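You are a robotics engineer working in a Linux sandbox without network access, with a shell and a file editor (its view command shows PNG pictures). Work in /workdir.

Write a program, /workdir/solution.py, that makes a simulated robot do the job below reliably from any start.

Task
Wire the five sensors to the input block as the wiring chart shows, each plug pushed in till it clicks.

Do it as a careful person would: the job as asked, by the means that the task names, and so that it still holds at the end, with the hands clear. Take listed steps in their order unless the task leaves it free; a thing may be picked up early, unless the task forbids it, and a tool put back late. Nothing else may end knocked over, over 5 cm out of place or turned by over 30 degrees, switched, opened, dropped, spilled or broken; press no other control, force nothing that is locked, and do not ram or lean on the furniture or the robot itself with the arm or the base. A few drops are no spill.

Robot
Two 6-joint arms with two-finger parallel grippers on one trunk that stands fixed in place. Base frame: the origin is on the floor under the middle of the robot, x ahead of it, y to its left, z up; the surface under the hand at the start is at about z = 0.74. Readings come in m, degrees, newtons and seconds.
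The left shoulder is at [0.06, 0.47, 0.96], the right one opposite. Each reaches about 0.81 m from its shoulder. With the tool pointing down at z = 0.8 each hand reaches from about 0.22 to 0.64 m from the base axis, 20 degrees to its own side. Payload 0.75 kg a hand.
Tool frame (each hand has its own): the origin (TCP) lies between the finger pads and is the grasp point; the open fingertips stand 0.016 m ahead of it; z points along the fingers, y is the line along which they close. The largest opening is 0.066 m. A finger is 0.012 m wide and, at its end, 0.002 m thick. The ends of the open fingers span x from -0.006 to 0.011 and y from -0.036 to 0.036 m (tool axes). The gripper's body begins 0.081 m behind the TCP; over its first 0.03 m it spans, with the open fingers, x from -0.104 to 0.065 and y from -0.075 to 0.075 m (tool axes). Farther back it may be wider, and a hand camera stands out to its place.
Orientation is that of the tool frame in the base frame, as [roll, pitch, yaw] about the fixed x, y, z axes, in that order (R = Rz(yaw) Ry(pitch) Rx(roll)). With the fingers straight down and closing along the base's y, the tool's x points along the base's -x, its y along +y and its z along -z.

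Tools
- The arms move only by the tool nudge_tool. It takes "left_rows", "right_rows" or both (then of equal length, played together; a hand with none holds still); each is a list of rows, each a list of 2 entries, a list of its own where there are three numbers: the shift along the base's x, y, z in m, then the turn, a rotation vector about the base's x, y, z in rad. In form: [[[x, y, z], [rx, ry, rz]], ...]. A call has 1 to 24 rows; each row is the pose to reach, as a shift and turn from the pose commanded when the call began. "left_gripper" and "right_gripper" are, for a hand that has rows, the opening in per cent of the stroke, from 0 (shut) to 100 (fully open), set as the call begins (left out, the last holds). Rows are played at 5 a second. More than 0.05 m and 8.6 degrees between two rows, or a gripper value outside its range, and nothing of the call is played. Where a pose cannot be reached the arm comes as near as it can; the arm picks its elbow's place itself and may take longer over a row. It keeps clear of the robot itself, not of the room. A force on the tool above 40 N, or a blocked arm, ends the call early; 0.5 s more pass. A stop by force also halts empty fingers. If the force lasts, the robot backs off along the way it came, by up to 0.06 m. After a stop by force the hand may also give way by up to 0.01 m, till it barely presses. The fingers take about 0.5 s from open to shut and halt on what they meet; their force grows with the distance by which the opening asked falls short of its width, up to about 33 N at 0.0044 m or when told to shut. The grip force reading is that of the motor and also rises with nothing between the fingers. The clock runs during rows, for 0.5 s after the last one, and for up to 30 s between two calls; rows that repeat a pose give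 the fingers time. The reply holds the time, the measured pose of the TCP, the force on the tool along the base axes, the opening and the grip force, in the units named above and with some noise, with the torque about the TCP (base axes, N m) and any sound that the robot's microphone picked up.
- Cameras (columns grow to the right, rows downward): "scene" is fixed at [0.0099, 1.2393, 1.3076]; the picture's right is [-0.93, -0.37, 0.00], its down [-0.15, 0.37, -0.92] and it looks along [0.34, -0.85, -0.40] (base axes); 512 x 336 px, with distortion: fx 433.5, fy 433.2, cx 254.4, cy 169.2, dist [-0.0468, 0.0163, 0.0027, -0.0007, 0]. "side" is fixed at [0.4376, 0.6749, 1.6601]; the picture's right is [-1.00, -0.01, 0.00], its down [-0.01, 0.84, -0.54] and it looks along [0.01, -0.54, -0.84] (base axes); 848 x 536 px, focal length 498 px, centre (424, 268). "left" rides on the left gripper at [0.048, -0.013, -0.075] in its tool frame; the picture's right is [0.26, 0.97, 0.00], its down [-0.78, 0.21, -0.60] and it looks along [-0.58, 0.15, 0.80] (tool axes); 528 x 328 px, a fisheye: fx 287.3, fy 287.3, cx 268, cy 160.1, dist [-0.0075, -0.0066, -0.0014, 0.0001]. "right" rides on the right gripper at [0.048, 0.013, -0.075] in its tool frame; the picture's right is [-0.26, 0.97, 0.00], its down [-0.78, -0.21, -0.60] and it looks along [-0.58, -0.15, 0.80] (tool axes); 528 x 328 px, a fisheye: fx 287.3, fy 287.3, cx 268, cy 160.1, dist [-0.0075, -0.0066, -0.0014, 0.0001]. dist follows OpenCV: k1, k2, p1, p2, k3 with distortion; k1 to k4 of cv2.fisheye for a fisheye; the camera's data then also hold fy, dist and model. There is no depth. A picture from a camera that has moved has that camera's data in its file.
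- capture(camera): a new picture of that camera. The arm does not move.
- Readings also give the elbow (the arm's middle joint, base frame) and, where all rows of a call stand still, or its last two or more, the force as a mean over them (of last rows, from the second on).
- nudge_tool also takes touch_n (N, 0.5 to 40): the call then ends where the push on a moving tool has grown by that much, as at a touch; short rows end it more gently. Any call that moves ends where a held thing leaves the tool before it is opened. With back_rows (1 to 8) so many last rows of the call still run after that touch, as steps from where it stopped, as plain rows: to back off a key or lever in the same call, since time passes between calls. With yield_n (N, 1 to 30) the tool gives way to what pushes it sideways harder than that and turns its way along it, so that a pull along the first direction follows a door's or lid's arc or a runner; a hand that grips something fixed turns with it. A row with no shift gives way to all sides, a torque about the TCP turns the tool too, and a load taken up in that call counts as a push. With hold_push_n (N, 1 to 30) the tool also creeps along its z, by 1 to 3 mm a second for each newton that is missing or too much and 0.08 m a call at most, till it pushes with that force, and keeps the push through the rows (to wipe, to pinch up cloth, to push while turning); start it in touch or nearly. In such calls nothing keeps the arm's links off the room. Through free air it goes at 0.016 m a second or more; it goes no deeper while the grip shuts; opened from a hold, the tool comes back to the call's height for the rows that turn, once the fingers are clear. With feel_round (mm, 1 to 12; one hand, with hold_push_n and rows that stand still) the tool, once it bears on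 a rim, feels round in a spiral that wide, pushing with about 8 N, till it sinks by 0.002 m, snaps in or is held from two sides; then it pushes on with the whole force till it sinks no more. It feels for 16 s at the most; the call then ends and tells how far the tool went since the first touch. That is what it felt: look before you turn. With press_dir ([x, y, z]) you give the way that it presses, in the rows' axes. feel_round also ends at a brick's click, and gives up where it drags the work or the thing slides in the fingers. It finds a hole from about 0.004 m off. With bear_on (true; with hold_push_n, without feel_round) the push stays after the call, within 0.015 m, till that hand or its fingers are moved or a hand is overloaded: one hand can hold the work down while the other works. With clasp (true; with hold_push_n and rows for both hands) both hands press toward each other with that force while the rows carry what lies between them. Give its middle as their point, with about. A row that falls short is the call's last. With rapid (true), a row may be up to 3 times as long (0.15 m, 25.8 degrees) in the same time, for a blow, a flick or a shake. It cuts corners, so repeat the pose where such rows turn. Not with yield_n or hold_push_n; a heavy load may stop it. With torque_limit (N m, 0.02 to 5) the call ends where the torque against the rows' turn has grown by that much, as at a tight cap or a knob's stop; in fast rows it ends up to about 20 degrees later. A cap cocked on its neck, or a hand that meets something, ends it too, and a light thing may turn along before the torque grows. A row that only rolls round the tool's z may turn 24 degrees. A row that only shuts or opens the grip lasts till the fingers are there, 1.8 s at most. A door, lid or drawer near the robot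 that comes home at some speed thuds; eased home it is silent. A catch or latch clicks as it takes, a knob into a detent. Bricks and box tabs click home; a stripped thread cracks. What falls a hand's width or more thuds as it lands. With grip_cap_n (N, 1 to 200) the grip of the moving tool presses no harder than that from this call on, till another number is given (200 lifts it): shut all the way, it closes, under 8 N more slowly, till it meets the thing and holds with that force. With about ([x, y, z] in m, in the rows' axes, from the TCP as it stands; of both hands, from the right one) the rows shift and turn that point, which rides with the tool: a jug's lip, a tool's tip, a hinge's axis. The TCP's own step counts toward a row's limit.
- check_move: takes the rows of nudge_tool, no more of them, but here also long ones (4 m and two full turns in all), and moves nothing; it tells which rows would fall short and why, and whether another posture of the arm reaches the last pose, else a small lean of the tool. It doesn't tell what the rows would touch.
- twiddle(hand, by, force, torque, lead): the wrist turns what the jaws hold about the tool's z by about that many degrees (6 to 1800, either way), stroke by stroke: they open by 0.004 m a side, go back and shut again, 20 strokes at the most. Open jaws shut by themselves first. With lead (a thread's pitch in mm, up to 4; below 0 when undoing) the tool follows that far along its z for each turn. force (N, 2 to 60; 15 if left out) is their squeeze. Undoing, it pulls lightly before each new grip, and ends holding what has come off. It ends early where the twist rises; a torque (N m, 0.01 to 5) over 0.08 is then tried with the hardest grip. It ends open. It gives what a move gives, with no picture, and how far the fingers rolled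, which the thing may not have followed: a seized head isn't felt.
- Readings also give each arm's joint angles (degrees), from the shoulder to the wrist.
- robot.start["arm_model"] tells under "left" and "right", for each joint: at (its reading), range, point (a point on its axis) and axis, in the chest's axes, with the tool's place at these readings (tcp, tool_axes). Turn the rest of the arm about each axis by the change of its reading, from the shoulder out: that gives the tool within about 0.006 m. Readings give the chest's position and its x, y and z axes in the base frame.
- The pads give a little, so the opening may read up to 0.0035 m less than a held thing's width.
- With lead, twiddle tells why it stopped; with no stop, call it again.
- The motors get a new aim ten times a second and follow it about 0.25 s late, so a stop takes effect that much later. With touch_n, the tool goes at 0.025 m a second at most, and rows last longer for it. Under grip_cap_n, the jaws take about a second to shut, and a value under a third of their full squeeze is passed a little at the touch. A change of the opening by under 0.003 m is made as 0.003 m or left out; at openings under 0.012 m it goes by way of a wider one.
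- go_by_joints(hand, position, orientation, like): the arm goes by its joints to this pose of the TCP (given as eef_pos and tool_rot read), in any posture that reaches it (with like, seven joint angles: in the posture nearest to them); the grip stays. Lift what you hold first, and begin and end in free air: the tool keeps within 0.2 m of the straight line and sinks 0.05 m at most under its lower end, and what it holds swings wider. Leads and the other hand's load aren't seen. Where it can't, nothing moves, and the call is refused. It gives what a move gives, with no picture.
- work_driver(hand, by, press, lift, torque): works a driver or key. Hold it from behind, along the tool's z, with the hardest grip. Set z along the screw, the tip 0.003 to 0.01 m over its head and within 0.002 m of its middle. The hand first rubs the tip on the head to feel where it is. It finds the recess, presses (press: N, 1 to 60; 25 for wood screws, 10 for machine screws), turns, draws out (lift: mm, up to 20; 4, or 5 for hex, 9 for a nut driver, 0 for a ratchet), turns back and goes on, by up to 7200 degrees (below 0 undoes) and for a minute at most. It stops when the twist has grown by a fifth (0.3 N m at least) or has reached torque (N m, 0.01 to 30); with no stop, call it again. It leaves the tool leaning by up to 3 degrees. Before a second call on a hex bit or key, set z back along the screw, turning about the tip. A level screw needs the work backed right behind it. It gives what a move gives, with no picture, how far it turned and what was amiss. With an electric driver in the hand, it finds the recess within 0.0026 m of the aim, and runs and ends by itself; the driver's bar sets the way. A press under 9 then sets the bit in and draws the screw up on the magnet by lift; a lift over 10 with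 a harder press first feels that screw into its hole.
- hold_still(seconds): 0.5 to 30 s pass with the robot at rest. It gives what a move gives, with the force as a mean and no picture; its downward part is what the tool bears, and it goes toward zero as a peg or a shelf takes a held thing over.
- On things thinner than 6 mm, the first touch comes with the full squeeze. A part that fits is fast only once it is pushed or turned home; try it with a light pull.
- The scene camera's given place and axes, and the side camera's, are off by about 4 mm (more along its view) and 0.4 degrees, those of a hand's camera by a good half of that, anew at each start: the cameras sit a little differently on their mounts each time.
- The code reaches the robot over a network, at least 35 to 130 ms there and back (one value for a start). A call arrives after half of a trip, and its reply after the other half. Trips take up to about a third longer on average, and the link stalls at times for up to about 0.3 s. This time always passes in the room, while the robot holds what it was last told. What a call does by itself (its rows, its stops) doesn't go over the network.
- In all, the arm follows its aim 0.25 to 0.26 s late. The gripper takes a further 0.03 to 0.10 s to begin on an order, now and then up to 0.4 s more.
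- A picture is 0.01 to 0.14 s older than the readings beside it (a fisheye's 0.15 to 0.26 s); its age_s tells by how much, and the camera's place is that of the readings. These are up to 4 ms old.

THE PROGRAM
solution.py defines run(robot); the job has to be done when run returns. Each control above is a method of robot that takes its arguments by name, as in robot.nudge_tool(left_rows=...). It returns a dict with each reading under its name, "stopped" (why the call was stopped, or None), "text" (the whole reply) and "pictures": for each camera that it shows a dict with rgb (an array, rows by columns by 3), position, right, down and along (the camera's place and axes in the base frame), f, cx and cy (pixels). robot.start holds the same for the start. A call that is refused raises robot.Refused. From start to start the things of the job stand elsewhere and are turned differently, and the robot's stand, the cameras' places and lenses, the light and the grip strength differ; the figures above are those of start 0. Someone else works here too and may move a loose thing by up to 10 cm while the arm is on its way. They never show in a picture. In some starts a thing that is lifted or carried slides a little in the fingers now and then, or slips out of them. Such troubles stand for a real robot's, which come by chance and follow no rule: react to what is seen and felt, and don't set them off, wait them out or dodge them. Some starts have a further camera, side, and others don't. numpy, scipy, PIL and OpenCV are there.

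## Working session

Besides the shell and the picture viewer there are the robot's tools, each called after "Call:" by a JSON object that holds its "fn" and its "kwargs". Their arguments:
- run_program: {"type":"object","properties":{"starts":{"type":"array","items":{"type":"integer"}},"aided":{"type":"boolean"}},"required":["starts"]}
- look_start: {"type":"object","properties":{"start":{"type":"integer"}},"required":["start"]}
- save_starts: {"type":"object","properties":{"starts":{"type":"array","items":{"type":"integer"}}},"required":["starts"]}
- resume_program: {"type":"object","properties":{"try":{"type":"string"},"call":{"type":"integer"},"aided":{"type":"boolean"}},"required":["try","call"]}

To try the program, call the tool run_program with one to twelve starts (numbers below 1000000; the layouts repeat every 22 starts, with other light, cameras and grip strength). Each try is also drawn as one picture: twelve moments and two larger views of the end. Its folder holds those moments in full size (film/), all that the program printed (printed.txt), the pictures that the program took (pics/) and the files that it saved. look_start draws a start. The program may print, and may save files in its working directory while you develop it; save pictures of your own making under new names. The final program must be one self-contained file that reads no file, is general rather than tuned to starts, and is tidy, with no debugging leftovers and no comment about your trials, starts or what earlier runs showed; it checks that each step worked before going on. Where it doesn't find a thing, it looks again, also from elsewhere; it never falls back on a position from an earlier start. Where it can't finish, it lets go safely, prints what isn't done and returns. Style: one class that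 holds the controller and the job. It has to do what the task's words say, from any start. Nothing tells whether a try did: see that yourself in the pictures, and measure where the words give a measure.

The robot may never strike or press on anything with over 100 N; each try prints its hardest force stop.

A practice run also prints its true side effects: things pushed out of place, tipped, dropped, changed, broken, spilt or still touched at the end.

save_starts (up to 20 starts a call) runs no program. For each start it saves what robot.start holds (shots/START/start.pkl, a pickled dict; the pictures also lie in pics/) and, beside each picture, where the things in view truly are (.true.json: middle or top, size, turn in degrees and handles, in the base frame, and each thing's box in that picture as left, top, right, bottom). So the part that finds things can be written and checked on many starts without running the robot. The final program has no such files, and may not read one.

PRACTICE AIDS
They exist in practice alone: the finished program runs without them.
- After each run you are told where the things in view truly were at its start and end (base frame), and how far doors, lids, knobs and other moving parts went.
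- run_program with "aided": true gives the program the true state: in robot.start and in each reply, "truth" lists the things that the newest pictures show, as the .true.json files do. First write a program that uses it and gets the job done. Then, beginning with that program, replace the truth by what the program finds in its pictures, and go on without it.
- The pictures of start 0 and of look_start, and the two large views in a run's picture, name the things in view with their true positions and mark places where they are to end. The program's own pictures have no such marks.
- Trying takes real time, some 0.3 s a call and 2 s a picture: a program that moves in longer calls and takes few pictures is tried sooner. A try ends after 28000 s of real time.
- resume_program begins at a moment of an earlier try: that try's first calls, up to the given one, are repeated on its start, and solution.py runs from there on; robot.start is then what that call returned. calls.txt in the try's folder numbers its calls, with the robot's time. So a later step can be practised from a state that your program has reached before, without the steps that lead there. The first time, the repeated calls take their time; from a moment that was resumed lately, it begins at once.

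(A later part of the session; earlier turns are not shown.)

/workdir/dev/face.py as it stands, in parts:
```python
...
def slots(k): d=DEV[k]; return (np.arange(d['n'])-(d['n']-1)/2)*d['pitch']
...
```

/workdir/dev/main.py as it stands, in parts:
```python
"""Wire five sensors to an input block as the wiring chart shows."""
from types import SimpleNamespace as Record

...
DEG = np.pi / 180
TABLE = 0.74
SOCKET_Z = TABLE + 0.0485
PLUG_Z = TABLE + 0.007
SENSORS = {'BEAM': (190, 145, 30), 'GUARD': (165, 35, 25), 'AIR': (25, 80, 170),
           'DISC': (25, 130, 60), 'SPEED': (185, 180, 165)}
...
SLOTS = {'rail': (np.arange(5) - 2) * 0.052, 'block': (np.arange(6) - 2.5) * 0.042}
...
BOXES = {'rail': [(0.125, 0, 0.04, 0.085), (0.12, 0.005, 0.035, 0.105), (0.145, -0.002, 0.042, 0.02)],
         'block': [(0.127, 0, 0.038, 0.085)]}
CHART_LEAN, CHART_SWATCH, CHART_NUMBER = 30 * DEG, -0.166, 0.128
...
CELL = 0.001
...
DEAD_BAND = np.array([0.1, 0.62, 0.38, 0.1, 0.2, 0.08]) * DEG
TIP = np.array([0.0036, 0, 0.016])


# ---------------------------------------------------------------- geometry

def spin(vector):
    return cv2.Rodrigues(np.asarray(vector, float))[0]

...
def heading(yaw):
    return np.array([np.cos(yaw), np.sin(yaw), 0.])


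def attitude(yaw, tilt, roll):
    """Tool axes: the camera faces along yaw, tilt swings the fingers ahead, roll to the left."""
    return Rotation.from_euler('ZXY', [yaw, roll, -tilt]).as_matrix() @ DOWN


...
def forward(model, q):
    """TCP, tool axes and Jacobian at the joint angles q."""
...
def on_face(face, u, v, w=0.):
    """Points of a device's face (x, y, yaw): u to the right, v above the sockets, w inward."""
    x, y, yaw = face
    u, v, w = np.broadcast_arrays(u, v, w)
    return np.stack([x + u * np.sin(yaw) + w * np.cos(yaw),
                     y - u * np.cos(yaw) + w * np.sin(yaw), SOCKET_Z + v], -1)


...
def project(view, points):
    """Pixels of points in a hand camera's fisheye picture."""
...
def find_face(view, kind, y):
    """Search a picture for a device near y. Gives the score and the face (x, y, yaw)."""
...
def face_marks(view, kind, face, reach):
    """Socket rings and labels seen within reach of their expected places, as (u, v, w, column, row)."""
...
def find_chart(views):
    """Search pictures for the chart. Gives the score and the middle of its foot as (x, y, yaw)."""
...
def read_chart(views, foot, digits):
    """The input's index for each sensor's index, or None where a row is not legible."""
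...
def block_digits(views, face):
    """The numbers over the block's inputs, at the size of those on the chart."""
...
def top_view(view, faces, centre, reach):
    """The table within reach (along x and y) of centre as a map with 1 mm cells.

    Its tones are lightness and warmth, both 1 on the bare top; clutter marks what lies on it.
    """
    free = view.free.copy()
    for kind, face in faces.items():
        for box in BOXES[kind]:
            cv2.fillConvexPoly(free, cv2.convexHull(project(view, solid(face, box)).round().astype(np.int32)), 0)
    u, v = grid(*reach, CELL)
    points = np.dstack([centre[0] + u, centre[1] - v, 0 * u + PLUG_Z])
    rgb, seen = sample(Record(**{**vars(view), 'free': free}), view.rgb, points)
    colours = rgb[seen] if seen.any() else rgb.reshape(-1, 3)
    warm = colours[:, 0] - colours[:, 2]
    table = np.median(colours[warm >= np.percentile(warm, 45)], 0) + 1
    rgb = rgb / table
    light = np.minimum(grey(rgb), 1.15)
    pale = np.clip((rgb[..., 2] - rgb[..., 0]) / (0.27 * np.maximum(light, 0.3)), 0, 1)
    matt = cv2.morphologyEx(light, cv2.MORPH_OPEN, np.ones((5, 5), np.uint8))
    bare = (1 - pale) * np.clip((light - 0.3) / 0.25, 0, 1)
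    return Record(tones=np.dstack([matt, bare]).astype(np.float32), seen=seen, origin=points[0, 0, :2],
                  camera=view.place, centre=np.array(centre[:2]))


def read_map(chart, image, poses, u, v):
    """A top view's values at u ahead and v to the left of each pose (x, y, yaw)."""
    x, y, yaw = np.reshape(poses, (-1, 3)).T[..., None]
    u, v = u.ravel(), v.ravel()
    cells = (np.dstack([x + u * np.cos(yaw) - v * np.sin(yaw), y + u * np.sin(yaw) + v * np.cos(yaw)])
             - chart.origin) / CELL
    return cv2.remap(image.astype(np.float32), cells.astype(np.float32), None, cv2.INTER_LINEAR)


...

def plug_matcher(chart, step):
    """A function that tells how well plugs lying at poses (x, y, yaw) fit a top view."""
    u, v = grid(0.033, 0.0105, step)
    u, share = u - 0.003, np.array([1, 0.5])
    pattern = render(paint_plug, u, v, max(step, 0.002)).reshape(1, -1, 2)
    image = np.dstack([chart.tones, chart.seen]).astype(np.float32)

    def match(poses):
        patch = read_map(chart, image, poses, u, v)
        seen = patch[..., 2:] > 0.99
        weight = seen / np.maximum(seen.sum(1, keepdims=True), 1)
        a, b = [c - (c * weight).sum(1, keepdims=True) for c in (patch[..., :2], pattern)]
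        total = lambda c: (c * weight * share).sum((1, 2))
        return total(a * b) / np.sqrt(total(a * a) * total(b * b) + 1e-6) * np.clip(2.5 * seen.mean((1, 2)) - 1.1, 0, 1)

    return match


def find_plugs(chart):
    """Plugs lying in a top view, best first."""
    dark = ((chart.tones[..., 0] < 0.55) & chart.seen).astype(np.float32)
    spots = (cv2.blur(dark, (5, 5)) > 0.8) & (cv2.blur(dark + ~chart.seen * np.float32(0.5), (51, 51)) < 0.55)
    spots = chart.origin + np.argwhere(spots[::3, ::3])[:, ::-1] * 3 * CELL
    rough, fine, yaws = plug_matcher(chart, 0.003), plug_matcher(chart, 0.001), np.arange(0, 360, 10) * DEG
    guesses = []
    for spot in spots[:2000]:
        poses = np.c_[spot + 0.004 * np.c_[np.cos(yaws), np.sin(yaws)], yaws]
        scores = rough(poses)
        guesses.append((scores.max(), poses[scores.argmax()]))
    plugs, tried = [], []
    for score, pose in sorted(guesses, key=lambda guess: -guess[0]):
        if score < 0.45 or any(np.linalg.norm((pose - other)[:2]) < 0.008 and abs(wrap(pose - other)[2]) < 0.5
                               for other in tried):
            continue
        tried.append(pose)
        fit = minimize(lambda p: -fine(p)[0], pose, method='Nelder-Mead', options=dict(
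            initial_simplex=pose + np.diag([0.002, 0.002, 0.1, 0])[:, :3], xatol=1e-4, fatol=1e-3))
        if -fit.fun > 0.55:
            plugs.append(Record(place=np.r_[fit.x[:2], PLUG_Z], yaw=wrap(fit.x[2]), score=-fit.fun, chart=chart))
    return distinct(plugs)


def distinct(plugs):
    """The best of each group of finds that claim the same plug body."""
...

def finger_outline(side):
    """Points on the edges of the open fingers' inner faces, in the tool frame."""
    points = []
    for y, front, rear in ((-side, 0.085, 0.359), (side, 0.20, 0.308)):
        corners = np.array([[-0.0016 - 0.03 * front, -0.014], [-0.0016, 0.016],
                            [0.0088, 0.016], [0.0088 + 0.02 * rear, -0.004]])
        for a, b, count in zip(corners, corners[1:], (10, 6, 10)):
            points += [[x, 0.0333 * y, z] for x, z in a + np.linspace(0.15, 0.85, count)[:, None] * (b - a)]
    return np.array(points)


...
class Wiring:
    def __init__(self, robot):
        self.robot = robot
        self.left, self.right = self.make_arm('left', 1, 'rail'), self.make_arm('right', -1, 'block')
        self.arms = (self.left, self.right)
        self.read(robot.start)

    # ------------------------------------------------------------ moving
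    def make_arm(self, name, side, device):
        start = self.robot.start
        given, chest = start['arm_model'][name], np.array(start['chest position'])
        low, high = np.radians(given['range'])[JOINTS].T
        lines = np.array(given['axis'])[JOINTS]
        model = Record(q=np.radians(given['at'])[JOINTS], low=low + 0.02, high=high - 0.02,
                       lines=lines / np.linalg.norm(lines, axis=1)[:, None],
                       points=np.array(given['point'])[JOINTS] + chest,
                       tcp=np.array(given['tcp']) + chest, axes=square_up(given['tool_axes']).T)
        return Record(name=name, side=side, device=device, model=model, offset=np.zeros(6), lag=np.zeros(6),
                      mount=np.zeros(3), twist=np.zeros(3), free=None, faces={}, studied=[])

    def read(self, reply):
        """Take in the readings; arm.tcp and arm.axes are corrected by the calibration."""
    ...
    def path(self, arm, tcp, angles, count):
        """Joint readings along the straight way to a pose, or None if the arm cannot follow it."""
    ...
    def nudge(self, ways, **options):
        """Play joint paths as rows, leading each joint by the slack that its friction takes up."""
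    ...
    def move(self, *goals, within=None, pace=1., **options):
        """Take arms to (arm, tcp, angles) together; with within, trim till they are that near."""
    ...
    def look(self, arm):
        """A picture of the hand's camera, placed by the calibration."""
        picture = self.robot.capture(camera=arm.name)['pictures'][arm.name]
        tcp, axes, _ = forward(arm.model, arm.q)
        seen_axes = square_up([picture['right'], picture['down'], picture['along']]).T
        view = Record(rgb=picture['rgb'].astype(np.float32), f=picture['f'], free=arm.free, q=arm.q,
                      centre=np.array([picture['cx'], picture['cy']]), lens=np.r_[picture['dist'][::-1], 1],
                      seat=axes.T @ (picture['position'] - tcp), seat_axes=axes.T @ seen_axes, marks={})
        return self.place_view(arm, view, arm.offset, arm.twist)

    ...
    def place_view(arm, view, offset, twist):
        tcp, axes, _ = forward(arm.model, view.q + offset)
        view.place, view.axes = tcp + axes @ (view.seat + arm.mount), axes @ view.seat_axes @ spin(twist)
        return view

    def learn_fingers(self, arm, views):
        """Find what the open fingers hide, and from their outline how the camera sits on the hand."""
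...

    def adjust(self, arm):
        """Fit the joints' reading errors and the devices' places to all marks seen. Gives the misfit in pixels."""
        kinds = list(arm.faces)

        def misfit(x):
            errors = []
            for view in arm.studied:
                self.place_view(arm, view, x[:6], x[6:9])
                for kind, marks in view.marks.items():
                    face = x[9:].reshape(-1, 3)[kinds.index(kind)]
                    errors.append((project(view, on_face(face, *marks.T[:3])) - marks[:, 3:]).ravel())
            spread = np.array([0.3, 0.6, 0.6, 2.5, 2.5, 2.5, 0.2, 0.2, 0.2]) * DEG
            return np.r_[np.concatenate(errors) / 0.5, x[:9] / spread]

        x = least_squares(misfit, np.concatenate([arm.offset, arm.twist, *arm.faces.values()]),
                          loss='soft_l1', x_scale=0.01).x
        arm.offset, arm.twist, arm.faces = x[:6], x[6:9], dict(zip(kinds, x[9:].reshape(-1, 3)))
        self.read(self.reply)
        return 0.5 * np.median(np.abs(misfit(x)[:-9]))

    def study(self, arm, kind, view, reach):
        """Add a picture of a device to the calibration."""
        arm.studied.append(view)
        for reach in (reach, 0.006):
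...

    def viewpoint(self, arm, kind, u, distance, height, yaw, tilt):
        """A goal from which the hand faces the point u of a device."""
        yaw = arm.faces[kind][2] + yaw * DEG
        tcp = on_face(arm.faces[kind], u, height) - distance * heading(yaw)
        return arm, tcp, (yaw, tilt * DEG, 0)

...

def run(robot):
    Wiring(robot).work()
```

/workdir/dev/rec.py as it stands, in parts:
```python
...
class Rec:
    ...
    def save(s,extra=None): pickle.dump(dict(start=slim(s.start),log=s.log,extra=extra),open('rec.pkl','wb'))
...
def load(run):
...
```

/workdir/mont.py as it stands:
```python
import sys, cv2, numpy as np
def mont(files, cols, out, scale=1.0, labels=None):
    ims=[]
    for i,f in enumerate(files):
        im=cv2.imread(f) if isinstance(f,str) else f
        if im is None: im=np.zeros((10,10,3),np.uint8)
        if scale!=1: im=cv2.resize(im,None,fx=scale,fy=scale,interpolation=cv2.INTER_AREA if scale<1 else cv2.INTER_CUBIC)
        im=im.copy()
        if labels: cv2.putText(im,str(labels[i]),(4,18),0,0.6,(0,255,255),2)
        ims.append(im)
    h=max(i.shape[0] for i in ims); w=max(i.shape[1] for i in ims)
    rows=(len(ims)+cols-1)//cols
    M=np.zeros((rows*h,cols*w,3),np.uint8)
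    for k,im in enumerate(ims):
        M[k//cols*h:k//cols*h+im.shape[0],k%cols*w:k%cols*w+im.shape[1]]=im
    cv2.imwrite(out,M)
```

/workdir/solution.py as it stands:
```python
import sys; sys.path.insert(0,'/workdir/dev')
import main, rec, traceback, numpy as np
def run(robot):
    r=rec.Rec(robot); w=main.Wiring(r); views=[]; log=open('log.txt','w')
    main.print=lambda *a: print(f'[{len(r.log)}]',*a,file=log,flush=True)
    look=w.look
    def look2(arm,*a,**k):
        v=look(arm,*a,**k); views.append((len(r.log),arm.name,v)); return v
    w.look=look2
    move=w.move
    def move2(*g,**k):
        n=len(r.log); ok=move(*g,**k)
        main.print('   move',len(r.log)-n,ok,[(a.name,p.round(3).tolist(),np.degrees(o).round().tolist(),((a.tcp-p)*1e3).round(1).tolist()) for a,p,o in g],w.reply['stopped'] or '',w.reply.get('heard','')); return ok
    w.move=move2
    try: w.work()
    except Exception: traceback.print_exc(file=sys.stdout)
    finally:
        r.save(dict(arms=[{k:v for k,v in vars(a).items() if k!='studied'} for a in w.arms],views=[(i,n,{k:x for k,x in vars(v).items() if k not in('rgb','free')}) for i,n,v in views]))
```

View /workdir/v/a.png

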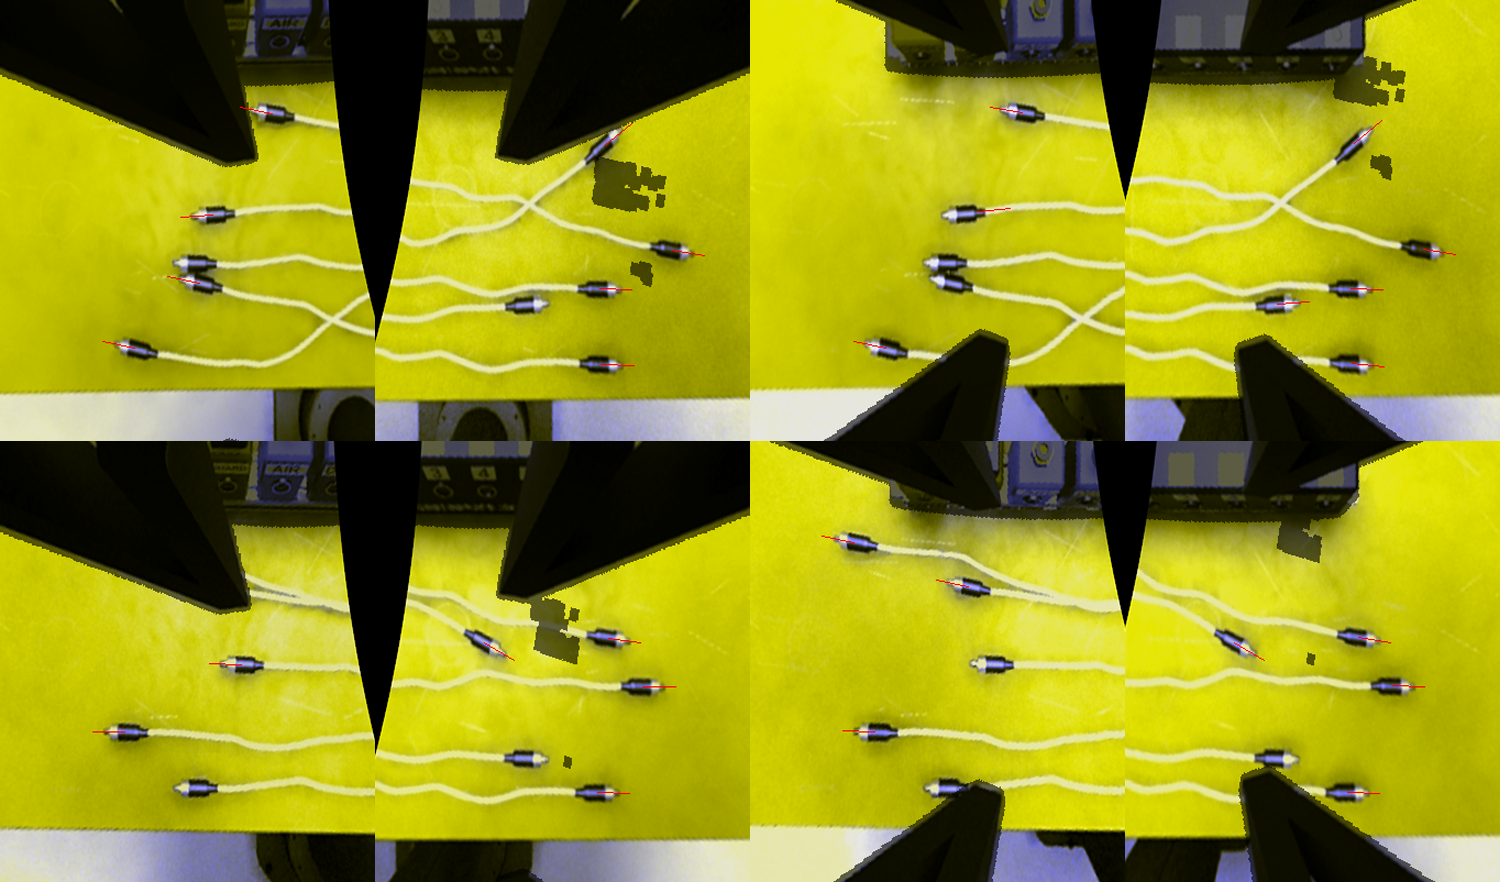

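```bash
cd /workdir; python - <<'E'
import json,numpy as np
c=json.load(open('start0/pics/000_side.json')); R=np.array([c['right'],c['down'],c['along']]).T; t=np.array(c['position'])
ray=lambda u,v:R@np.array([(u-c['cx'])/c['f'],(v-c['cy'])/c['f'],1])
for nm,uv in (('Lbase',(738,440)),('Rbase',(597,68))):
    r=ray(*uv); print(nm,[(z,(t+r*(z-t[2])/r[2])[:2].round(3).tolist()) for z in (0.80,0.85,0.89)])
for uv in ((524,40),(597,530),(545,250)):
    r=ray(*uv); print(uv,[(z,(t+r*(z-t[2])/r[2])[:2].round(3).tolist()) for z in (0.80,0.85,0.89)])
E
python - <<'E'
s=open('/workdir/dev/main.py').read()
s=s.replace("if -fit.fun > 0.55:","if -fit.fun > 0.62:")
s=s.replace("chart.tones","top.tones").replace("chart.seen","top.seen").replace("chart.origin","top.origin").replace("read_map(chart,","read_map(top,").replace("plug_matcher(chart,","plug_matcher(top,").replace("find_plugs(chart)","find_plugs(top)").replace("chart=chart","top=top")
s=s.replace(''',
                  camera=view.place, centre=np.array(centre[:2]))''',''', camera=view.place)''')
s=s.replace('''def finger_outline(''','''def finger_room(plug):
    """The best place for the fingers beside a plug: cost, place along it, opening and sideways shift."""
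    clutter, options = (1 - plug.top.tones[..., 1]) * plug.top.seen, []
    for along in (-0.004, -0.007, -0.010, -0.001, 0.002):
        cost, inner = 40 * abs(along + 0.004), []
        for side in (1, -1):
            u, v = np.meshgrid(along + np.arange(-7, 8) * CELL, np.arange(0.0075, 0.0201, CELL / 2))
            strip = read_map(plug.top, clutter, [*plug.place[:2], plug.yaw], u, side * v).reshape(u.shape)
            blocked = np.r_[np.sort(strip, axis=1)[:, -2] > 0.55, True]
            first = blocked[:5].argmin()
            room = (first + blocked[first:].argmax()) * CELL / 2 + 0.0005
            cost += 4 * max(0, 1 - room / 0.008) ** 2
            inner.append(np.clip(0.0055 + room / 2, 0.0085, 0.012))
        options.append((cost, along, inner[0] + inner[1], (inner[0] - inner[1]) / 2))
    return min(options)


def hand_points(opening):
    """Points that outline the gripper, in the tool frame; the first eight are on the fingertips."""
    points = [[x, y * side, TIP[2] - rise] for rise in (0, 0.012, 0.025, 0.04, 0.052, 0.065) for side in (1, -1)
              for x in (-0.0016 - max(0.2 * rise, 0.7 * rise - 0.02), 0.0088 + 0.33 * rise)
              for y in (opening / 2, opening / 2 + 0.002 + 0.3 * rise)]
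    for z in (-0.081, -0.111):
        points += [[x, y, z] for x in (-0.025, 0.025) for y in np.linspace(-0.075, 0.075, 7)]
        points += [[x, y, z] for x in (-0.104, -0.078, -0.052, 0.065) for y in (-0.035, 0, 0.035)]
    return np.array(points)


def finger_outline(''')
a=s.index("    def viewpoint(self"); b=s.index("def run(robot)")
s=s[:a]+'''    def face_goal(self, arm, u, distance, height, yaw):
        """A goal from which the camera faces the point u of the arm's device."""
        yaw = self.face(arm)[2] + yaw * DEG
        tcp = on_face(self.face(arm), u, height) - distance * heading(yaw)
        return self.first_free((arm, tcp, (yaw, tilt * DEG, -arm.side * roll * DEG))
                               for tilt, roll in ((9, 0), (12, 12), (15, 24), (20, 36)))

    def find_devices(self):
        """Find the sensor rail and the input block, and calibrate each arm on its device."""
        views = {arm.name: [] for arm in self.arms}
        for x, spread, tilt in ((0.38, 0.27, -25), (0.33, 0.27, 5), (0.31, 0.2, 28)):
            self.move(*[(arm, np.array([x, 0.06 + arm.side * spread, 1.0]), (0, tilt * DEG, 0)) for arm in self.arms],
                      left_gripper=100, right_gripper=100)
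            for arm in self.arms:
                views[arm.name].append(self.look(arm))
        for arm in self.arms:
            self.learn_fingers(arm, views[arm.name])
            self.locate_device(arm, views[arm.name][1:])
        for shot in ((0, 0.20, 0.13, 0), (0, 0.16, 0.10, 30), (0, 0.16, 0.10, -30), (0, 0.12, 0.07, 0),
                     (0.07, 0.08, 0.045, 0), (-0.07, 0.08, 0.045, 0)):
            goals = [goal for goal in (self.face_goal(arm, *shot) for arm in self.arms) if goal]
            if goals and self.move(*goals):
                for arm, _, _ in goals:
                    self.study(arm, self.look(arm), 0.012 if len(arm.studied) > 1 else 0.018)
        for arm in self.arms:
            if sum(len(view.marks) for view in arm.studied) < 15 or self.adjust(arm) > 0.8:
                raise RuntimeError(f'the sockets of the {arm.device} could not be measured')

    def locate_device(self, arm, views):
        for y, tilt in ((0.34, 25), (0.12, 25), (0.25, 38), (0.42, 15), (None, None)):
            score, face = max((find_face(view, arm.device, view.place[1]) for view in views), key=lambda f: f[0])
            print(arm.name, arm.mount.round(4), score, face)
            if score > 0.58:
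                self.faces[arm.device] = face
                return
            if y is not None:
                self.move((arm, np.array([0.3, 0.06 + arm.side * y, 1.0]), (0, tilt * DEG, 0)))
                views = [self.look(arm)]
        raise RuntimeError(f'the {arm.device} was not found')

    def study_chart(self):
        """Read from the chart which input each sensor goes to."""
        arm, front = self.left, self.faces['rail'][0]
        digits = block_digits(self.right.studied, self.faces['block'])
        self.move(self.rest(self.left), self.rest(self.right))
        for back, aside, z, tilt in ((0.18, 0.03, 1.08, 18), (0.13, 0.08, 1.1, 12), (0.25, -0.03, 1.04, 26)):
            views = []
            for yaw in (10, -10, -30):
                if self.move((arm, np.array([front - back, self.middle() + aside, z]), (yaw * DEG, tilt * DEG, 0))):
                    views.append(self.look(arm))
            score, foot = find_chart(views) if views else (0, None)
            inputs = read_chart(views, foot, digits) if score > 0.5 else None
            if inputs is not None:
                self.chart = foot
                self.move(self.rest(arm))
                return inputs
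        raise RuntimeError('the wiring chart could not be read')

    # ------------------------------------------------------------ places

    def face(self, arm):
        return self.faces[arm.device]

    def middle(self):
        return (self.faces['rail'][1] + self.faces['block'][1]) / 2

    def rest(self, arm):
        return arm, np.array([min(self.face(arm)[0] - 0.17, 0.38), self.middle() + arm.side * 0.3, 0.98]), (0, 0, 0)

    def clear(self, tcp, angles, opening, margin=0.004):
        """Whether the gripper keeps off the devices, the chart and the robot's stand in this pose."""
        points = tcp + hand_points(opening) @ attitude(*angles).T
        margin = np.where(np.arange(len(points)) < 16, margin / 4, margin)
        height = points[:, 2] - TABLE

        def local(face):
            out = points[:, :2] - face[:2]
            return np.abs(out @ heading(face[2] - np.pi / 2)[:2]), out @ heading(face[2])[:2]

        hit = (points[:, 0] < STAND_FRONT) & (points[:, 2] < STAND_TOP)
        for kind, face in self.faces.items():
            u, w = local(face)
            for half, front, back, top in BOXES[kind]:
                hit |= (u < half + margin) & (w > front - margin) & (w < back + margin) & (height < top + margin)
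        if self.chart is not None:
            u, w = local(self.chart)
            hit |= (u < 0.23) & (height < 0.28) & (w > height * np.tan(CHART_LEAN) - 0.015)
        return not hit.any()

    def reachable(self, arm, tcp, angles):
        """Whether the arm has this pose with its elbow and wrist well bent."""
        model = arm.model
        wrist = tcp + attitude(*angles) @ model.axes.T @ (model.points[4] - model.tcp)
        span = np.linalg.norm(model.points[[1, 4]] - model.points[2], axis=1).sum()
        if not 0.2 < np.linalg.norm(wrist - model.points[1]) < span - 0.016:
            return False
        home = Record(model=model, q=model.q, offset=0, tcp=model.tcp, axes=model.axes)
        way = self.path(home, tcp, angles, 5)
        return way is not None and way[-1][4] > 15 * DEG

    def first_free(self, goals, opening=STROKE):
        """The first of these goals that is in reach and clear of everything."""
        return next((goal for goal in goals if self.clear(*goal[1:], opening) and self.reachable(*goal)), None)

    def travel(self, goal, opening=None):
        """Go to a goal high enough to pass over plugs, leads and devices."""
        arm, tcp, angles = goal
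        options = {} if opening is None else {arm.name + '_gripper': 100 * opening / STROKE}
        start, end = self.angles(arm), self.angles(*goal)
        for rise in (0, 0.04, 0.09):
            level = max(min(arm.tcp[2], tcp[2]), TABLE + 0.08) + rise
            corners = [np.r_[point[:2], max(point[2], level)] for point in (arm.tcp, tcp)]
            if all(self.clear(corners[0] + part * (corners[1] - corners[0]), start + part * (end - start),
                              max(arm.gap, opening or 0)) for part in np.linspace(0.05, 0.95, 12)):
                break
        if corners[0][2] > arm.tcp[2] + 0.004:
            self.move((arm, corners[0], start))
        if corners[1][2] > tcp[2] + 0.004:
            self.move((arm, corners[1], end), **options)
        if self.move(goal, **options):
            return True
        return not self.reply['stopped'] and self.move(self.rest(arm)) and self.move(goal, **options)

    # ------------------------------------------------------------ finding plugs

    def gaze(self, arm, target, yaw, distance):
        """A goal from which the camera looks down on a point of the table, with the camera's top towards yaw."""
        sight = np.array([-0.42, 0.14 * arm.side, 0.9]) * distance
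        seat = np.array([0.048, -0.013 * arm.side, -0.075])
        leans = sorted(product((-22, -35, -8, 8), (0, 12, -12, 24, -24)), key=lambda a: abs(a[0] + 22) + abs(a[1]))
        leans = [(yaw, tilt * DEG, roll * DEG) for tilt, roll in leans]
        return self.first_free((arm, target - attitude(*angles) @ (seat + sight), angles) for angles in leans)

    def plugs_in(self, arm, view, centre, reach):
        """The loose plugs that a picture shows."""
        plugs = find_plugs(top_view(view, self.faces, centre, reach))
        for other in self.arms:
            taken = [on_face(self.face(other), SLOTS[other.device][slot], 0, -SEATED) for slot in other.filled]
            taken += [self.held_place(other)] if other.held else []
            for place in taken:
                image = view.place + (place - view.place) * (PLUG_Z - view.place[2]) / (place[2] - view.place[2])
                plugs = [plug for plug in plugs if np.linalg.norm(plug.place - image) > 0.016]
        return plugs

    def survey(self, arms, wanted):
        """Find the loose plugs on the side of each arm, from more places while some are missing."""
        found = {arm.name: [] for arm in arms}
        for index, (back, out) in enumerate(((0.16, 0.30), (0.06, 0.33), (0.10, 0.16), (0.14, 0.44), (0.24, 0.22))):
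            goals = []
            for arm in arms:
                if index < 2 or len(found[arm.name]) < wanted:
                    target = np.array([self.face(arm)[0] - back, self.middle() + arm.side * out, PLUG_Z])
                    goals += [(goal, target) for goal in [self.gaze(arm, target, arm.side * 90 * DEG, 0.36)] if goal]
            for goal, target in goals:
                arm = goal[0]
                if self.travel(goal, STROKE):
                    plugs = self.plugs_in(arm, self.look(arm), target, (0.17, 0.22))
                    own = [plug for plug in plugs if arm.side * (plug.place[1] - self.middle()) > -0.03]
                    found[arm.name] = distinct(found[arm.name] + own)
        for arm in arms:
            arm.plugs = found[arm.name]
            print('survey', arm.name, [(*p.place[:2].round(3).tolist(), round(p.yaw / DEG), round(p.score, 2)) for p in arm.plugs])

    def look_closely(self, arm, plug):
        """The same plug as seen from close above, or None if it is not there any more."""
        goal = self.gaze(arm, plug.place, plug.yaw, 0.22) or self.gaze(arm, plug.place, arm.side * 90 * DEG, 0.25)
        if not goal or not self.travel(goal, STROKE):
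            return None
        plugs = self.plugs_in(arm, self.look(arm), plug.place, (0.07, 0.07))
        return next((seen for seen in plugs if np.linalg.norm(seen.place - plug.place) < 0.009), None)

    # ------------------------------------------------------------ taking plugs

    def plan_grasp(self, arm, plug, tilt):
        """The cheapest way to take a plug, if possible with the hand tilted as its socket needs."""
        cost, along, opening, shift = finger_room(plug)
        point = plug.place + along * heading(plug.yaw) + shift * heading(plug.yaw + np.pi / 2)
        leans = product({tilt, 10 * DEG, -10 * DEG, -28 * DEG}, np.array([0, 6, -6, 12, -12, 18, -18, 24, -24]) * DEG)
        price = lambda lean: (lean[0] != tilt) * (1 + 0.1 * abs(lean[0] - tilt)) + (abs(lean[1]) / (16 * DEG)) ** 2
        for lean in sorted(leans, key=price):
            angles = (plug.yaw, *lean)
            for width in (opening, min(opening, 0.019)):
                axes = attitude(*angles)
                depth = (PLUG_Z - TABLE + ((hand_points(width)[:8] - TIP) @ axes.T)[:, 2].min()) / -axes[2, 2]
                tcp = point - axes @ (TIP - [0, 0, depth])
                if (depth > 0.0012 and self.clear(tcp, angles, width) and self.reachable(arm, tcp, angles)
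                        and self.reachable(arm, tcp + [0, 0, 0.07], angles)):
                    return Record(cost=cost + price(lean), tcp=tcp, angles=angles, opening=width)
        return Record(cost=np.inf)

    def grip(self, arm, opening):
        self.nudge([(arm, [arm.q] * 2)], **{arm.name + '_gripper': 100 * opening / STROKE})

    def holds(self, arm):
        return arm.held is not None and 0.0105 < arm.gap < 0.0145

    def held_place(self, arm):
        return arm.tcp + arm.axes @ arm.held.place

    def pick(self, arm, plug, tilt, limit):
        """Take a plug by its body with the fingertips on the table, if that costs less than limit."""
        plug = self.look_closely(arm, plug)
        plan = self.plan_grasp(arm, plug, tilt) if plug else Record(cost=np.inf)
        print('pick', arm.name, plug and (plug.place.round(4), round(plug.yaw / DEG), round(plug.score, 2)), vars(plan))
        if plan.cost >= limit or not self.travel((arm, plan.tcp + [0, 0, 0.07], plan.angles), plan.opening):
            return False
        for rise, pace in ((0.032, 0.7), (0.016, 0.3), (-0.003, 0.25)):
            self.move((arm, plan.tcp + [0, 0, rise], plan.angles), pace=pace)
        lowest = (arm.tcp + hand_points(plan.opening)[:8] @ arm.axes.T)[:, 2].min()
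        self.grip(arm, 0)
        place = arm.axes.T @ (np.r_[plug.place[:2], min(lowest, TABLE + 0.002) + PLUG_Z - TABLE] - arm.tcp)
        arm.held = Record(place=place * [1, 0, 1], tilt=self.angles(arm)[1])
        print('  lowest', round(lowest - TABLE, 4), 'gap', arm.gap, 'place', place.round(4))
        if self.holds(arm):
            return True
        self.let_go(arm)
        return False

    def let_go(self, arm):
        """Open the fingers a little and draw them off the plug."""
        self.grip(arm, 0.024)
        arm.held = None
        self.move((arm, arm.tcp - 0.035 * arm.axes[:, 2], self.angles(arm)), pace=0.5)

    def carry_goal(self, arm, place, yaw, roll):
        """The goal that puts the held plug, level, at a place."""
        angles = (yaw, arm.held.tilt, roll)
        return arm, place - attitude(*angles) @ arm.held.place, angles

    def shift_goal(self, arm, shift):
        return arm, arm.tcp + shift, self.angles(arm)

    def find_partner(self, arm, other, wanted):
        """Draw the held plug outward and see which plug on the other side follows it."""
        before = other.plugs
        place = self.held_place(arm)
        aside = np.clip(self.face(arm)[0] - 0.08 - place[0], -0.015, 0)
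        self.move(self.shift_goal(arm, [0, 0, PLUG_Z + 0.016 - place[2]]), pace=0.5)
        self.move(self.shift_goal(arm, [aside, arm.side * TUG, 0]), pace=0.4)
        self.survey([other], wanted)
        gone = lambda plug, plugs: all(np.linalg.norm(plug.place - p.place) > 0.005 for p in plugs)
        pairs = [(new.place - old.place, new) for new in other.plugs if gone(new, before)
                 for old in before if gone(old, other.plugs)]
        pairs = [(arm.side * shift[1], new) for shift, new in pairs if np.linalg.norm(shift) < 1.35 * TUG]
        pairs.sort(key=lambda pair: -pair[0])
        print('tug', [(round(a, 4), round(np.linalg.norm(b.place - self.held_place(arm)), 3)) for a, b in pairs])
        if not pairs or pairs[0][0] < 0.5 * TUG:
            return None
        rivals = [shift for shift, new in pairs if new is not pairs[0][1]]
        return pairs[0][1] if max(rivals, default=0) < 0.65 * pairs[0][0] else None

    def take_lead(self, slots, wanted):
        """Get the two plugs of one lead into the two hands."""
        tilts = {arm.name: self.socket_tilt(arm, slots[arm.name]) for arm in self.arms}
        for attempt in range(6):
            self.survey(self.arms, wanted)
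            offers = [(self.plan_grasp(arm, plug, tilts[arm.name]).cost + 8 * (self.face(arm)[0] - plug.place[0])
                       + 4 * (1 - plug.score), arm, plug) for arm in self.arms for plug in arm.plugs]
            if not offers:
                continue
            _, arm, plug = min(offers, key=lambda offer: offer[0])
            other = self.arms[arm is self.left]
            if not self.pick(arm, plug, tilts[arm.name], 9):
                continue
            for tug in range(6):
                partner = self.find_partner(arm, other, wanted)
                if not self.holds(arm):
                    break
                limit = 1.5 + tug
                if (partner and self.plan_grasp(other, partner, tilts[other.name]).cost < limit
                        and self.pick(other, partner, tilts[other.name], limit + 0.7)):
                    return
            self.put_down(arm)
        raise RuntimeError('no lead could be taken by both ends')

    def put_down(self, arm):
        if self.holds(arm):
            self.move(self.shift_goal(arm, [0, 0, PLUG_Z + 0.002 - self.held_place(arm)[2]]), pace=0.5)
        self.let_go(arm)

    # ------------------------------------------------------------ plugging in

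    def socket_roll(self, arm, slot, held):
        """The least roll with which a plug held that way can be pushed into a socket, or None."""
        holder, face = Record(held=held), self.face(arm)
        for roll in -arm.side * np.arange(0, 46, 5) * DEG:
            _, tcp, angles = self.carry_goal(holder, on_face(face, SLOTS[arm.device][slot], 0, -SEATED), face[2], roll)
            if self.clear(tcp, angles, 0.024, 0.002) and self.reachable(arm, tcp + 0.008 * heading(face[2]), angles):
                return roll
        return None

    def socket_tilt(self, arm, slot):
        """The tilt with which the arm should take the plug for a socket."""
        for tilt in np.arange(10, 46, 5) * DEG:
            place = TIP - [0, 0, 0.006] + 0.004 * attitude(0, tilt, 0)[0]
            roll = self.socket_roll(arm, slot, Record(place=place, tilt=tilt - 1.5 * DEG))
            if roll is not None and abs(roll) < 32 * DEG + 0.3 * tilt:
                return tilt
        raise RuntimeError(f'a socket of the {arm.device} is out of reach')

    def socket_goal(self, arm, slot, out, up=0., aside=0.):
        """The goal that holds the plug's middle that far before a socket."""
        place = on_face(self.face(arm), SLOTS[arm.device][slot] + aside, up, -out)
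        return self.carry_goal(arm, place, self.face(arm)[2], self.socket_roll(arm, slot, arm.held))

    def push_home(self, arm, slot):
        """Bring the held plug to its socket and push it in till it clicks."""
        for out, pace in ((0.048, 0.7), (0.037, 0.3), (0.028, 0.2)):
            self.move(self.socket_goal(arm, slot, out), pace=pace)
        self.look(arm)
        rows = {arm.name + '_rows': [[[0, 0, 0], [0, 0, 0]]] * 4}
        ahead = forward(arm.model, arm.q)[1] @ arm.axes.T @ heading(self.face(arm)[2])
        for force in (18, 26):
            self.read(self.robot.nudge_tool(**rows, hold_push_n=force, feel_round=5, press_dir=ahead.tolist()))
            arm.lag = np.zeros(6)
            print('push', arm.name, slot, self.reply['stopped'], self.reply.get('heard'), [v for k, v in self.reply.items() if 'went' in k],
                  (self.held_place(arm) - on_face(self.face(arm), SLOTS[arm.device][slot], 0)).round(4))
            if 'snap' in str(self.reply.get('heard')):
                return True
        return False

    def wire(self, slots, wanted):
        self.take_lead(slots, wanted)
        self.move(*[self.shift_goal(arm, [min(0, self.face(arm)[0] - 0.045 - self.held_place(arm)[0]), -arm.side * 0.015,
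                                          CARRY_Z - self.held_place(arm)[2]]) for arm in self.arms], pace=0.6)
        self.move(*[self.socket_goal(arm, slots[arm.name], 0.05, CARRY_Z - SOCKET_Z) for arm in self.arms], pace=0.8)
        for arm in self.arms:
            if not self.push_home(arm, slots[arm.name]):
                raise RuntimeError('no click')
            arm.filled.append(slots[arm.name])
            self.look(arm)
            self.let_go(arm)

    def work(self):
        self.find_devices()
        inputs = self.study_chart()
        for done, sensor in enumerate(np.argsort(inputs)):
            print('=====', list(SENSORS)[sensor], inputs[sensor] + 1)
            self.wire({'left': sensor, 'right': inputs[sensor]}, len(SENSORS) - done)
        for arm in self.arms:
            self.travel(self.rest(arm), STROKE)


'''+s[b:]
a=s.index("    def adjust(self, arm):"); b=s.index("    def face_goal(")
s=s[:a]+'''    def adjust(self, arm):
        """Fit the joints' reading errors and the device's place to all marks seen. Gives the misfit in pixels."""
        spread = np.array([0.3, 0.6, 0.6, 2.5, 2.5, 2.5, 0.2, 0.2, 0.2]) * DEG

        def misfit(x):
            errors = [project(self.place_view(arm, view, x[:6], x[6:9]), on_face(x[9:], *view.marks.T[:3]))
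                      - view.marks[:, 3:] for view in arm.studied]
            return np.r_[np.concatenate(errors).ravel() / 0.5, x[:9] / spread]

        x = least_squares(misfit, np.r_[arm.offset, arm.twist, self.face(arm)], loss='soft_l1', x_scale=0.01).x
        arm.offset, arm.twist, self.faces[arm.device] = x[:6], x[6:9], x[9:]
        self.read(self.reply)
        return 0.5 * np.median(np.abs(misfit(x)))

    def study(self, arm, view, reach):
        """Add a picture of the arm's device to its calibration."""
        arm.studied.append(view)
        for reach in (reach, 0.006):
            view.marks = face_marks(view, arm.device, self.face(arm), reach)
            error = self.adjust(arm)
        print(arm.name, len(view.marks), round(error, 2), self.face(arm).round(4), np.degrees(arm.offset).round(2))

'''+s[b:]
s=s.replace(", marks={})",")").replace("free=None, faces={}, studied=[])","free=None, studied=[], plugs=[], filled=[], held=None)")
s=s.replace("        self.read(robot.start)\n","        self.faces, self.chart = {}, None\n        self.read(robot.start)\n")
s=s.replace("from types import","from itertools import product\nfrom types import")
s=s.replace("TIP = np.array([0.0036, 0, 0.016])\n","TIP = np.array([0.0036, 0, 0.016])\nSTROKE = 0.066\nSTAND_FRONT, STAND_TOP = 0.16, 0.88\nSEATED = 0.017\nCARRY_Z = TABLE + 0.075\nTUG = 0.03\n")
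open('/workdir/dev/main.py','w').write(s)
s=open('/workdir/solution.py').read()
s=s.replace("r.save(dict(arms","r.save(dict(faces=w.faces,chart=w.chart,arms").replace("if k!='studied'","if k not in('studied','plugs')")
open('/workdir/solution.py','w').write(s)
E
```

```text
Lbase [(0.8, [-0.087, 0.461]), (0.85, [-0.057, 0.473]), (0.89, [-0.032, 0.483])]
Rbase [(0.8, [-0.026, -0.537]), (0.85, [0.001, -0.467]), (0.89, [0.022, -0.41])]
(524, 40) [(0.8, [0.163, -0.665]), (0.85, [0.179, -0.587]), (0.89, [0.191, -0.525])]
(597, 530) [(0.8, [0.173, 0.598]), (0.85, [0.189, 0.602]), (0.89, [0.201, 0.606])]
(545, 250) [(0.8, [0.19, 0.076]), (0.85, [0.205, 0.111]), (0.89, [0.216, 0.139])]
```

Call:
{"fn": "run_program", "kwargs": {"starts": [2], "aided": true}}

```text
start 2: the program ran to its end; ended at 213 s after 117 calls; force stops 1, the hardest at 40 N; side effects: sw lead3 a is still touched; sw lead3 b is still touched; picture: runs/010_start2/film.png
truly, at the start (base frame, m): sensor lead middle [0.313, 0.132, 0.743]; sensor plug middle [0.298, 0.466, 0.747], turned 1.0 degrees; sensor plug middle [0.352, -0.198, 0.747], turned -162.0 degrees; sensor lead middle [0.345, 0.188, 0.743]; sensor plug middle [0.334, 0.522, 0.747], turned -177.0 degrees; sensor plug middle [0.357, -0.147, 0.747], turned -178.0 degrees; sensor lead middle [0.287, -0.01, 0.743]; sensor plug middle [0.278, 0.324, 0.746], turned -3.0 degrees; sensor plug middle [0.294, -0.344, 0.746], turned -179.0 degrees; sensor lead middle [0.391, 0.132, 0.743]; sensor plug middle [0.377, 0.466, 0.747], turned 2.0 degrees; sensor plug middle [0.404, -0.203, 0.747], turned -177.0 degrees; sensor lead middle [0.377, -0.001, 0.743]; sensor plug middle [0.358, 0.333, 0.747], turned -176.0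 degrees; sensor plug middle [0.397, -0.336, 0.747], turned -176.0 degrees; wiring chart middle [0.728, 0.125, 0.873], turned -78.0 degrees
truly, at the end (base frame, m): sensor lead middle [0.309, 0.132, 0.743]; sensor plug middle [0.298, 0.466, 0.747], turned 1.0 degrees; sensor plug middle [0.352, -0.198, 0.747], turned -162.0 degrees; sensor lead middle [0.342, 0.188, 0.743]; sensor plug middle [0.334, 0.522, 0.747], turned 2.0 degrees; sensor plug middle [0.35, -0.147, 0.747], turned -177.0 degrees; sensor lead middle [0.284, -0.01, 0.743]; sensor plug middle [0.278, 0.325, 0.746], turned -1.0 degrees; sensor plug middle [0.294, -0.344, 0.746], turned -179.0 degrees; sensor lead middle [0.376, 0.191, 0.763]; sensor plug middle [0.493, 0.449, 0.792], turned -100.0 degrees; sensor plug middle [0.465, -0.042, 0.81], turned -78.0 degrees; sensor lead middle [0.353, 0.153, 0.759]; sensor plug middle [0.5, 0.345, 0.79], turned -87.0 degrees; sensor plug middle [0.5, 0.0, 0.789], turned -92.0 degrees; wiring chart middle [0.728, 0.125, 0.873], turned -78.0 degrees
Traceback (most recent call last):
  File "solution.py", line 15, in run
    try: w.work()
         ~~~~~~^^
  File "/workdir/dev/main.py", line 952, in work
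    self.wire({'left': sensor, 'right': inputs[sensor]}, len(SENSORS) - done)
    ~~~~~~~~~^^^^^^^^^^^^^^^^^^^^^^^^^^^^^^^^^^^^^^^^^^^^^^^^^^^^^^^^^^^^^^^^
  File "/workdir/dev/main.py", line 942, in wire
    raise RuntimeError('no click')
RuntimeError: no click
```

```bash
cd /workdir; grep -v "   move" $(ls -d runs/*_start2 | tail -1)/log.txt | sed 's/np.float64//g; s/array//g' | cut -c1-260 | tail -n +13 | head -60
```

```text
[26] left 4 0.29 [ 0.5065  0.3356 -0.0154] [ 0.   -0.39  0.97  3.31  0.69  2.4 ]
[27] right 6 0.14 [ 0.5214 -0.1051  0.0012] [-0.    0.46 -0.49  0.12 -1.66 -1.61]
[34] [0.93 0.94 0.93 0.94 0.93] [0.26 0.39 0.28 0.23 0.23] [0 1 2 3 4]
[35] ===== AIR 1
[43] survey left [(0.372, 0.458, 92, (0.92)), (0.329, 0.514, 93, (0.92)), (0.292, 0.459, 91, (0.91)), (0.272, 0.318, 88, (0.91)), (0.35, 0.326, 94, (0.9))]
[43] survey right [(0.404, -0.334, -87, (0.93)), (0.301, -0.343, -90, (0.92)), (0.359, -0.197, -72, (0.91)), (0.41, -0.201, -88, (0.91)), (0.364, -0.146, -88, (0.89))]
[45] pick right (([ 0.404 , -0.3343,  0.747 ]), -87, (0.92)) {'cost': (0.0), 'tcp': ([ 0.40385702, -0.33210114,  0.75728503]), 'angles': ((-1.5188041369740972), (0.17453292519943295), (0.0)), 'opening': (0.024)}
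[50]   lowest -0.0009 gap 0.0125 place [-0.0016  0.0035  0.0106]
[56] survey left [(0.372, 0.458, 92, (0.92)), (0.292, 0.459, 91, (0.92)), (0.329, 0.514, 92, (0.92)), (0.272, 0.318, 87, (0.9)), (0.351, 0.298, 94, (0.89))]
[56] tug [((0.0273), (0.663))]
[58] pick left (([0.3484, 0.2992, 0.747 ]), 94, (0.91)) {'cost': (0.140625), 'tcp': ([0.35017996, 0.29721306, 0.75728503]), 'angles': ((1.6489338203960306), (0.17453292519943295), (0.0)), 'opening': (0.02075)}
[63]   lowest -0.0012 gap 0.0125 place [-0.      0.0023  0.0104]
[70] push left 2 stopped in row 4 (left hand): it sank and bears again, or is held from two sides; the commanded pose is now the measured one snap [[0.0084, -0.0006, 0.0003]] [-0.0142 -0.0005  0.0001]
[78] push right 0 stopped in row 4 (right hand): the force on the tool passed its limit at 40 N (the readings are from after the stop); the commanded pose is now the measured one snap [[0.0084, -0.0001, 0.0001]] [-0.0135  0.0009 -0.001 ]
[81] ===== BEAM 2
[89] survey left [(0.328, 0.515, 93, (0.92)), (0.292, 0.459, 91, (0.92)), (0.372, 0.458, 92, (0.92)), (0.271, 0.319, 90, (0.91))]
[89] survey right [(0.301, -0.344, -90, (0.92)), (0.411, -0.201, -89, (0.91)), (0.359, -0.198, -73, (0.87)), (0.357, -0.146, -88, (0.82))]
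[91] pick right (([ 0.4105, -0.2012,  0.747 ]), -88, (0.9)) {'cost': (0.0), 'tcp': ([ 0.41046676, -0.19904854,  0.75728503]), 'angles': ((-1.5440181261507249), (0.17453292519943295), (0.0)), 'opening': (0.024)}
[96]   lowest -0.0009 gap 0.0126 place [-0.0011  0.0032  0.0106]
[102] survey left [(0.292, 0.459, 91, (0.92)), (0.328, 0.514, 92, (0.92)), (0.373, 0.428, 92, (0.92)), (0.271, 0.319, 90, (0.91))]
[102] tug [((0.0301), (0.661))]
[104] pick left (([0.3699, 0.4289, 0.747 ]), 92, (0.91)) {'cost': (0.0), 'tcp': ([0.36994415, 0.42677452, 0.75728503]), 'angles': ((1.601751157928243), (0.17453292519943295), (0.0)), 'opening': (0.024)}
[109]   lowest -0.001 gap 0.0125 place [-0.0003 -0.0005  0.0105]
[116] push left 0 stopped in row 4 (left hand): it sank and bears again, or is held from two sides; the commanded pose is now the measured one None [[0.0087, 0.0, -0.0008]] [-0.0148 -0.0008 -0.0023]
[117] push left 0 None None [[0.0016, 0.0003, 0.0106]] [-0.0141 -0.0005  0.0083]
```

```bash
cd /workdir; wc -l dev/main.py; grep -c "^def " dev/main.py; grep "^def \|    def " dev/main.py | sort | uniq -d; cat > dev/tr.py <<'E'
"tr.py run a b : calls a..b with hand poses and the nearest true plug in the tool frame"
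import sys; sys.path.insert(0,'dev'); sys.path.insert(0,'.')
from main import *; import rec
d=rec.load(sys.argv[1]); a,b=int(sys.argv[2]),int(sys.argv[3]); hs=sys.argv[4:] or ['left','right']
for i in range(a,min(b,len(d['log']))+1):
    n,k,r=d['log'][i-1]
    if isinstance(r,str): print(i,n,r); continue
    out=[]
    for h in hs:
        if n=='capture':
            if k['camera']==h and r.get('truth'):
                t=[t for t in r['truth'] if t['name']=='sensor plug']; p=last[h+'_eef_pos']
                t=min(t,key=lambda t:np.linalg.norm(np.array(t['centre'])-p)); out.append(f"cap {h} plug {t['centre']} yaw {t['yaw']} tilt {t['tilt']}")
        elif h+'_rows' in k: out.append(f"{h} {r[h+'_eef_pos']} {r[h+'_tool_rot']} F{r[h+'_ft_force']} gap {r[h+'_finger_gap']}")
    if n!='capture': last=r
    if out: print(i,*out,(r.get('stopped') or '')[:70],r.get('heard',''))
E
python dev/tr.py 2 104 118 left; grep -E "^\[(4[6-9]|59|6[0-9]|7[0-9])\]" runs/010_start2/log.txt | grep move | cut -c1-200; cat > show.py <<'E'
import sys; sys.path.insert(0,'dev')
import rec,numpy as np
from mont import mont
# show.py run:call,call,a-b ...  [c=cols] [s=scale] [z=crop]
ims=[];lab=[];cols=3;sc=1;crop=0
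for a in sys.argv[1:]:
    if a.startswith('c='): cols=int(a[2:]); continue
    if a.startswith('s='): sc=float(a[2:]); continue
    if a.startswith('z='): crop=1; continue
    run,sel=a.split(':'); d=rec.load(run)
    for t in sel.split(','):
        lo,hi=(t.split('-')+[t])[:2]
        for v in d['views']:
            if int(lo)<=v.call<=int(hi): ims.append(v.rgb[::-1,::-1,::-1].astype(np.uint8)); lab.append(f'{run}:{v.call}{v.arm[0]}')
if crop: ims=[i[90:,150:380] for i in ims]
mont(ims,cols,'v/a.png',sc,lab)
E
python show.py 2:69,71,77,79,115 c=5 s=1.4 z=1
```

```text
958 dev/main.py
38
[46]    move 1 True [('right', [0.404, -0.332, 0.827], [-87.0, 10.0, 0.0], [-4.1, -2.8, -0.6])]  
[47]    move 1 True [('right', [0.404, -0.332, 0.789], [-87.0, 10.0, 0.0], [0.1, 0.8, -0.4])]  
[48]    move 1 True [('right', [0.404, -0.332, 0.773], [-87.0, 10.0, 0.0], [0.1, 0.9, 0.4])]  
[49]    move 1 True [('right', [0.404, -0.332, 0.754], [-87.0, 10.0, 0.0], [2.1, 0.5, 2.2])]  
[59]    move 1 True [('left', [0.35, 0.297, 0.827], [94.0, 10.0, 0.0], [-2.3, 0.2, -1.5])]  
[60]    move 1 True [('left', [0.35, 0.297, 0.789], [94.0, 10.0, 0.0], [-0.2, -0.4, 0.4])]  
[61]    move 1 True [('left', [0.35, 0.297, 0.773], [94.0, 10.0, 0.0], [-0.3, -0.6, 0.6])]  
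[62]    move 1 True [('left', [0.35, 0.297, 0.754], [94.0, 10.0, 0.0], [-0.7, 0.3, 1.9])]  
[64]    move 1 True [('left', [0.351, 0.283, 0.825], [94.0, 10.0, -0.0], [0.4, -0.7, -3.3]), ('right', [0.406, -0.344, 0.825], [-87.0, 10.0, 1.0], [-0.5, -2.3, -1.5])]  
[65]    move 1 True [('left', [0.455, 0.336, 0.825], [-1.0, 10.0, 0.0], [-3.6, -1.5, -3.4]), ('right', [0.468, -0.003, 0.825], [0.0, 10.0, 15.0], [3.8, -3.4, -9.6])]  
[66]    move 1 True [('left', [0.457, 0.336, 0.799], [-1.0, 10.0, 0.0], [0.3, 2.2, 1.0])]  
[67]    move 1 True [('left', [0.468, 0.336, 0.799], [-1.0, 10.0, 0.0], [-0.7, -0.4, -0.6])]  
[68]    move 1 True [('left', [0.477, 0.336, 0.799], [-1.0, 10.0, 0.0], [-0.5, -1.0, -0.0])]  
[73]    move 1 True [('left', [0.488, 0.334, 0.834], [-0.0, 7.0, 2.0], [-2.5, -0.5, -3.5])]  
[74]    move 1 True [('right', [0.47, -0.003, 0.798], [0.0, 10.0, 15.0], [-1.7, -2.9, -0.4])]  
[75]    move 1 True [('right', [0.481, -0.003, 0.798], [0.0, 10.0, 15.0], [1.4, 0.1, 3.7])]  
[76]    move 1 True [('right', [0.49, -0.003, 0.798], [0.0, 10.0, 15.0], [0.8, 0.5, 0.8])]  Traceback (most recent call last):
  File "/workdir/dev/tr.py", line 12, in <module>
    t=[t for t in r['truth'] if t['name']=='sensor plug']; p=last[h+'_eef_pos']
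                                                             ^^^^
NameError: name 'last' is not defined. Did you mean: 'list'?
```

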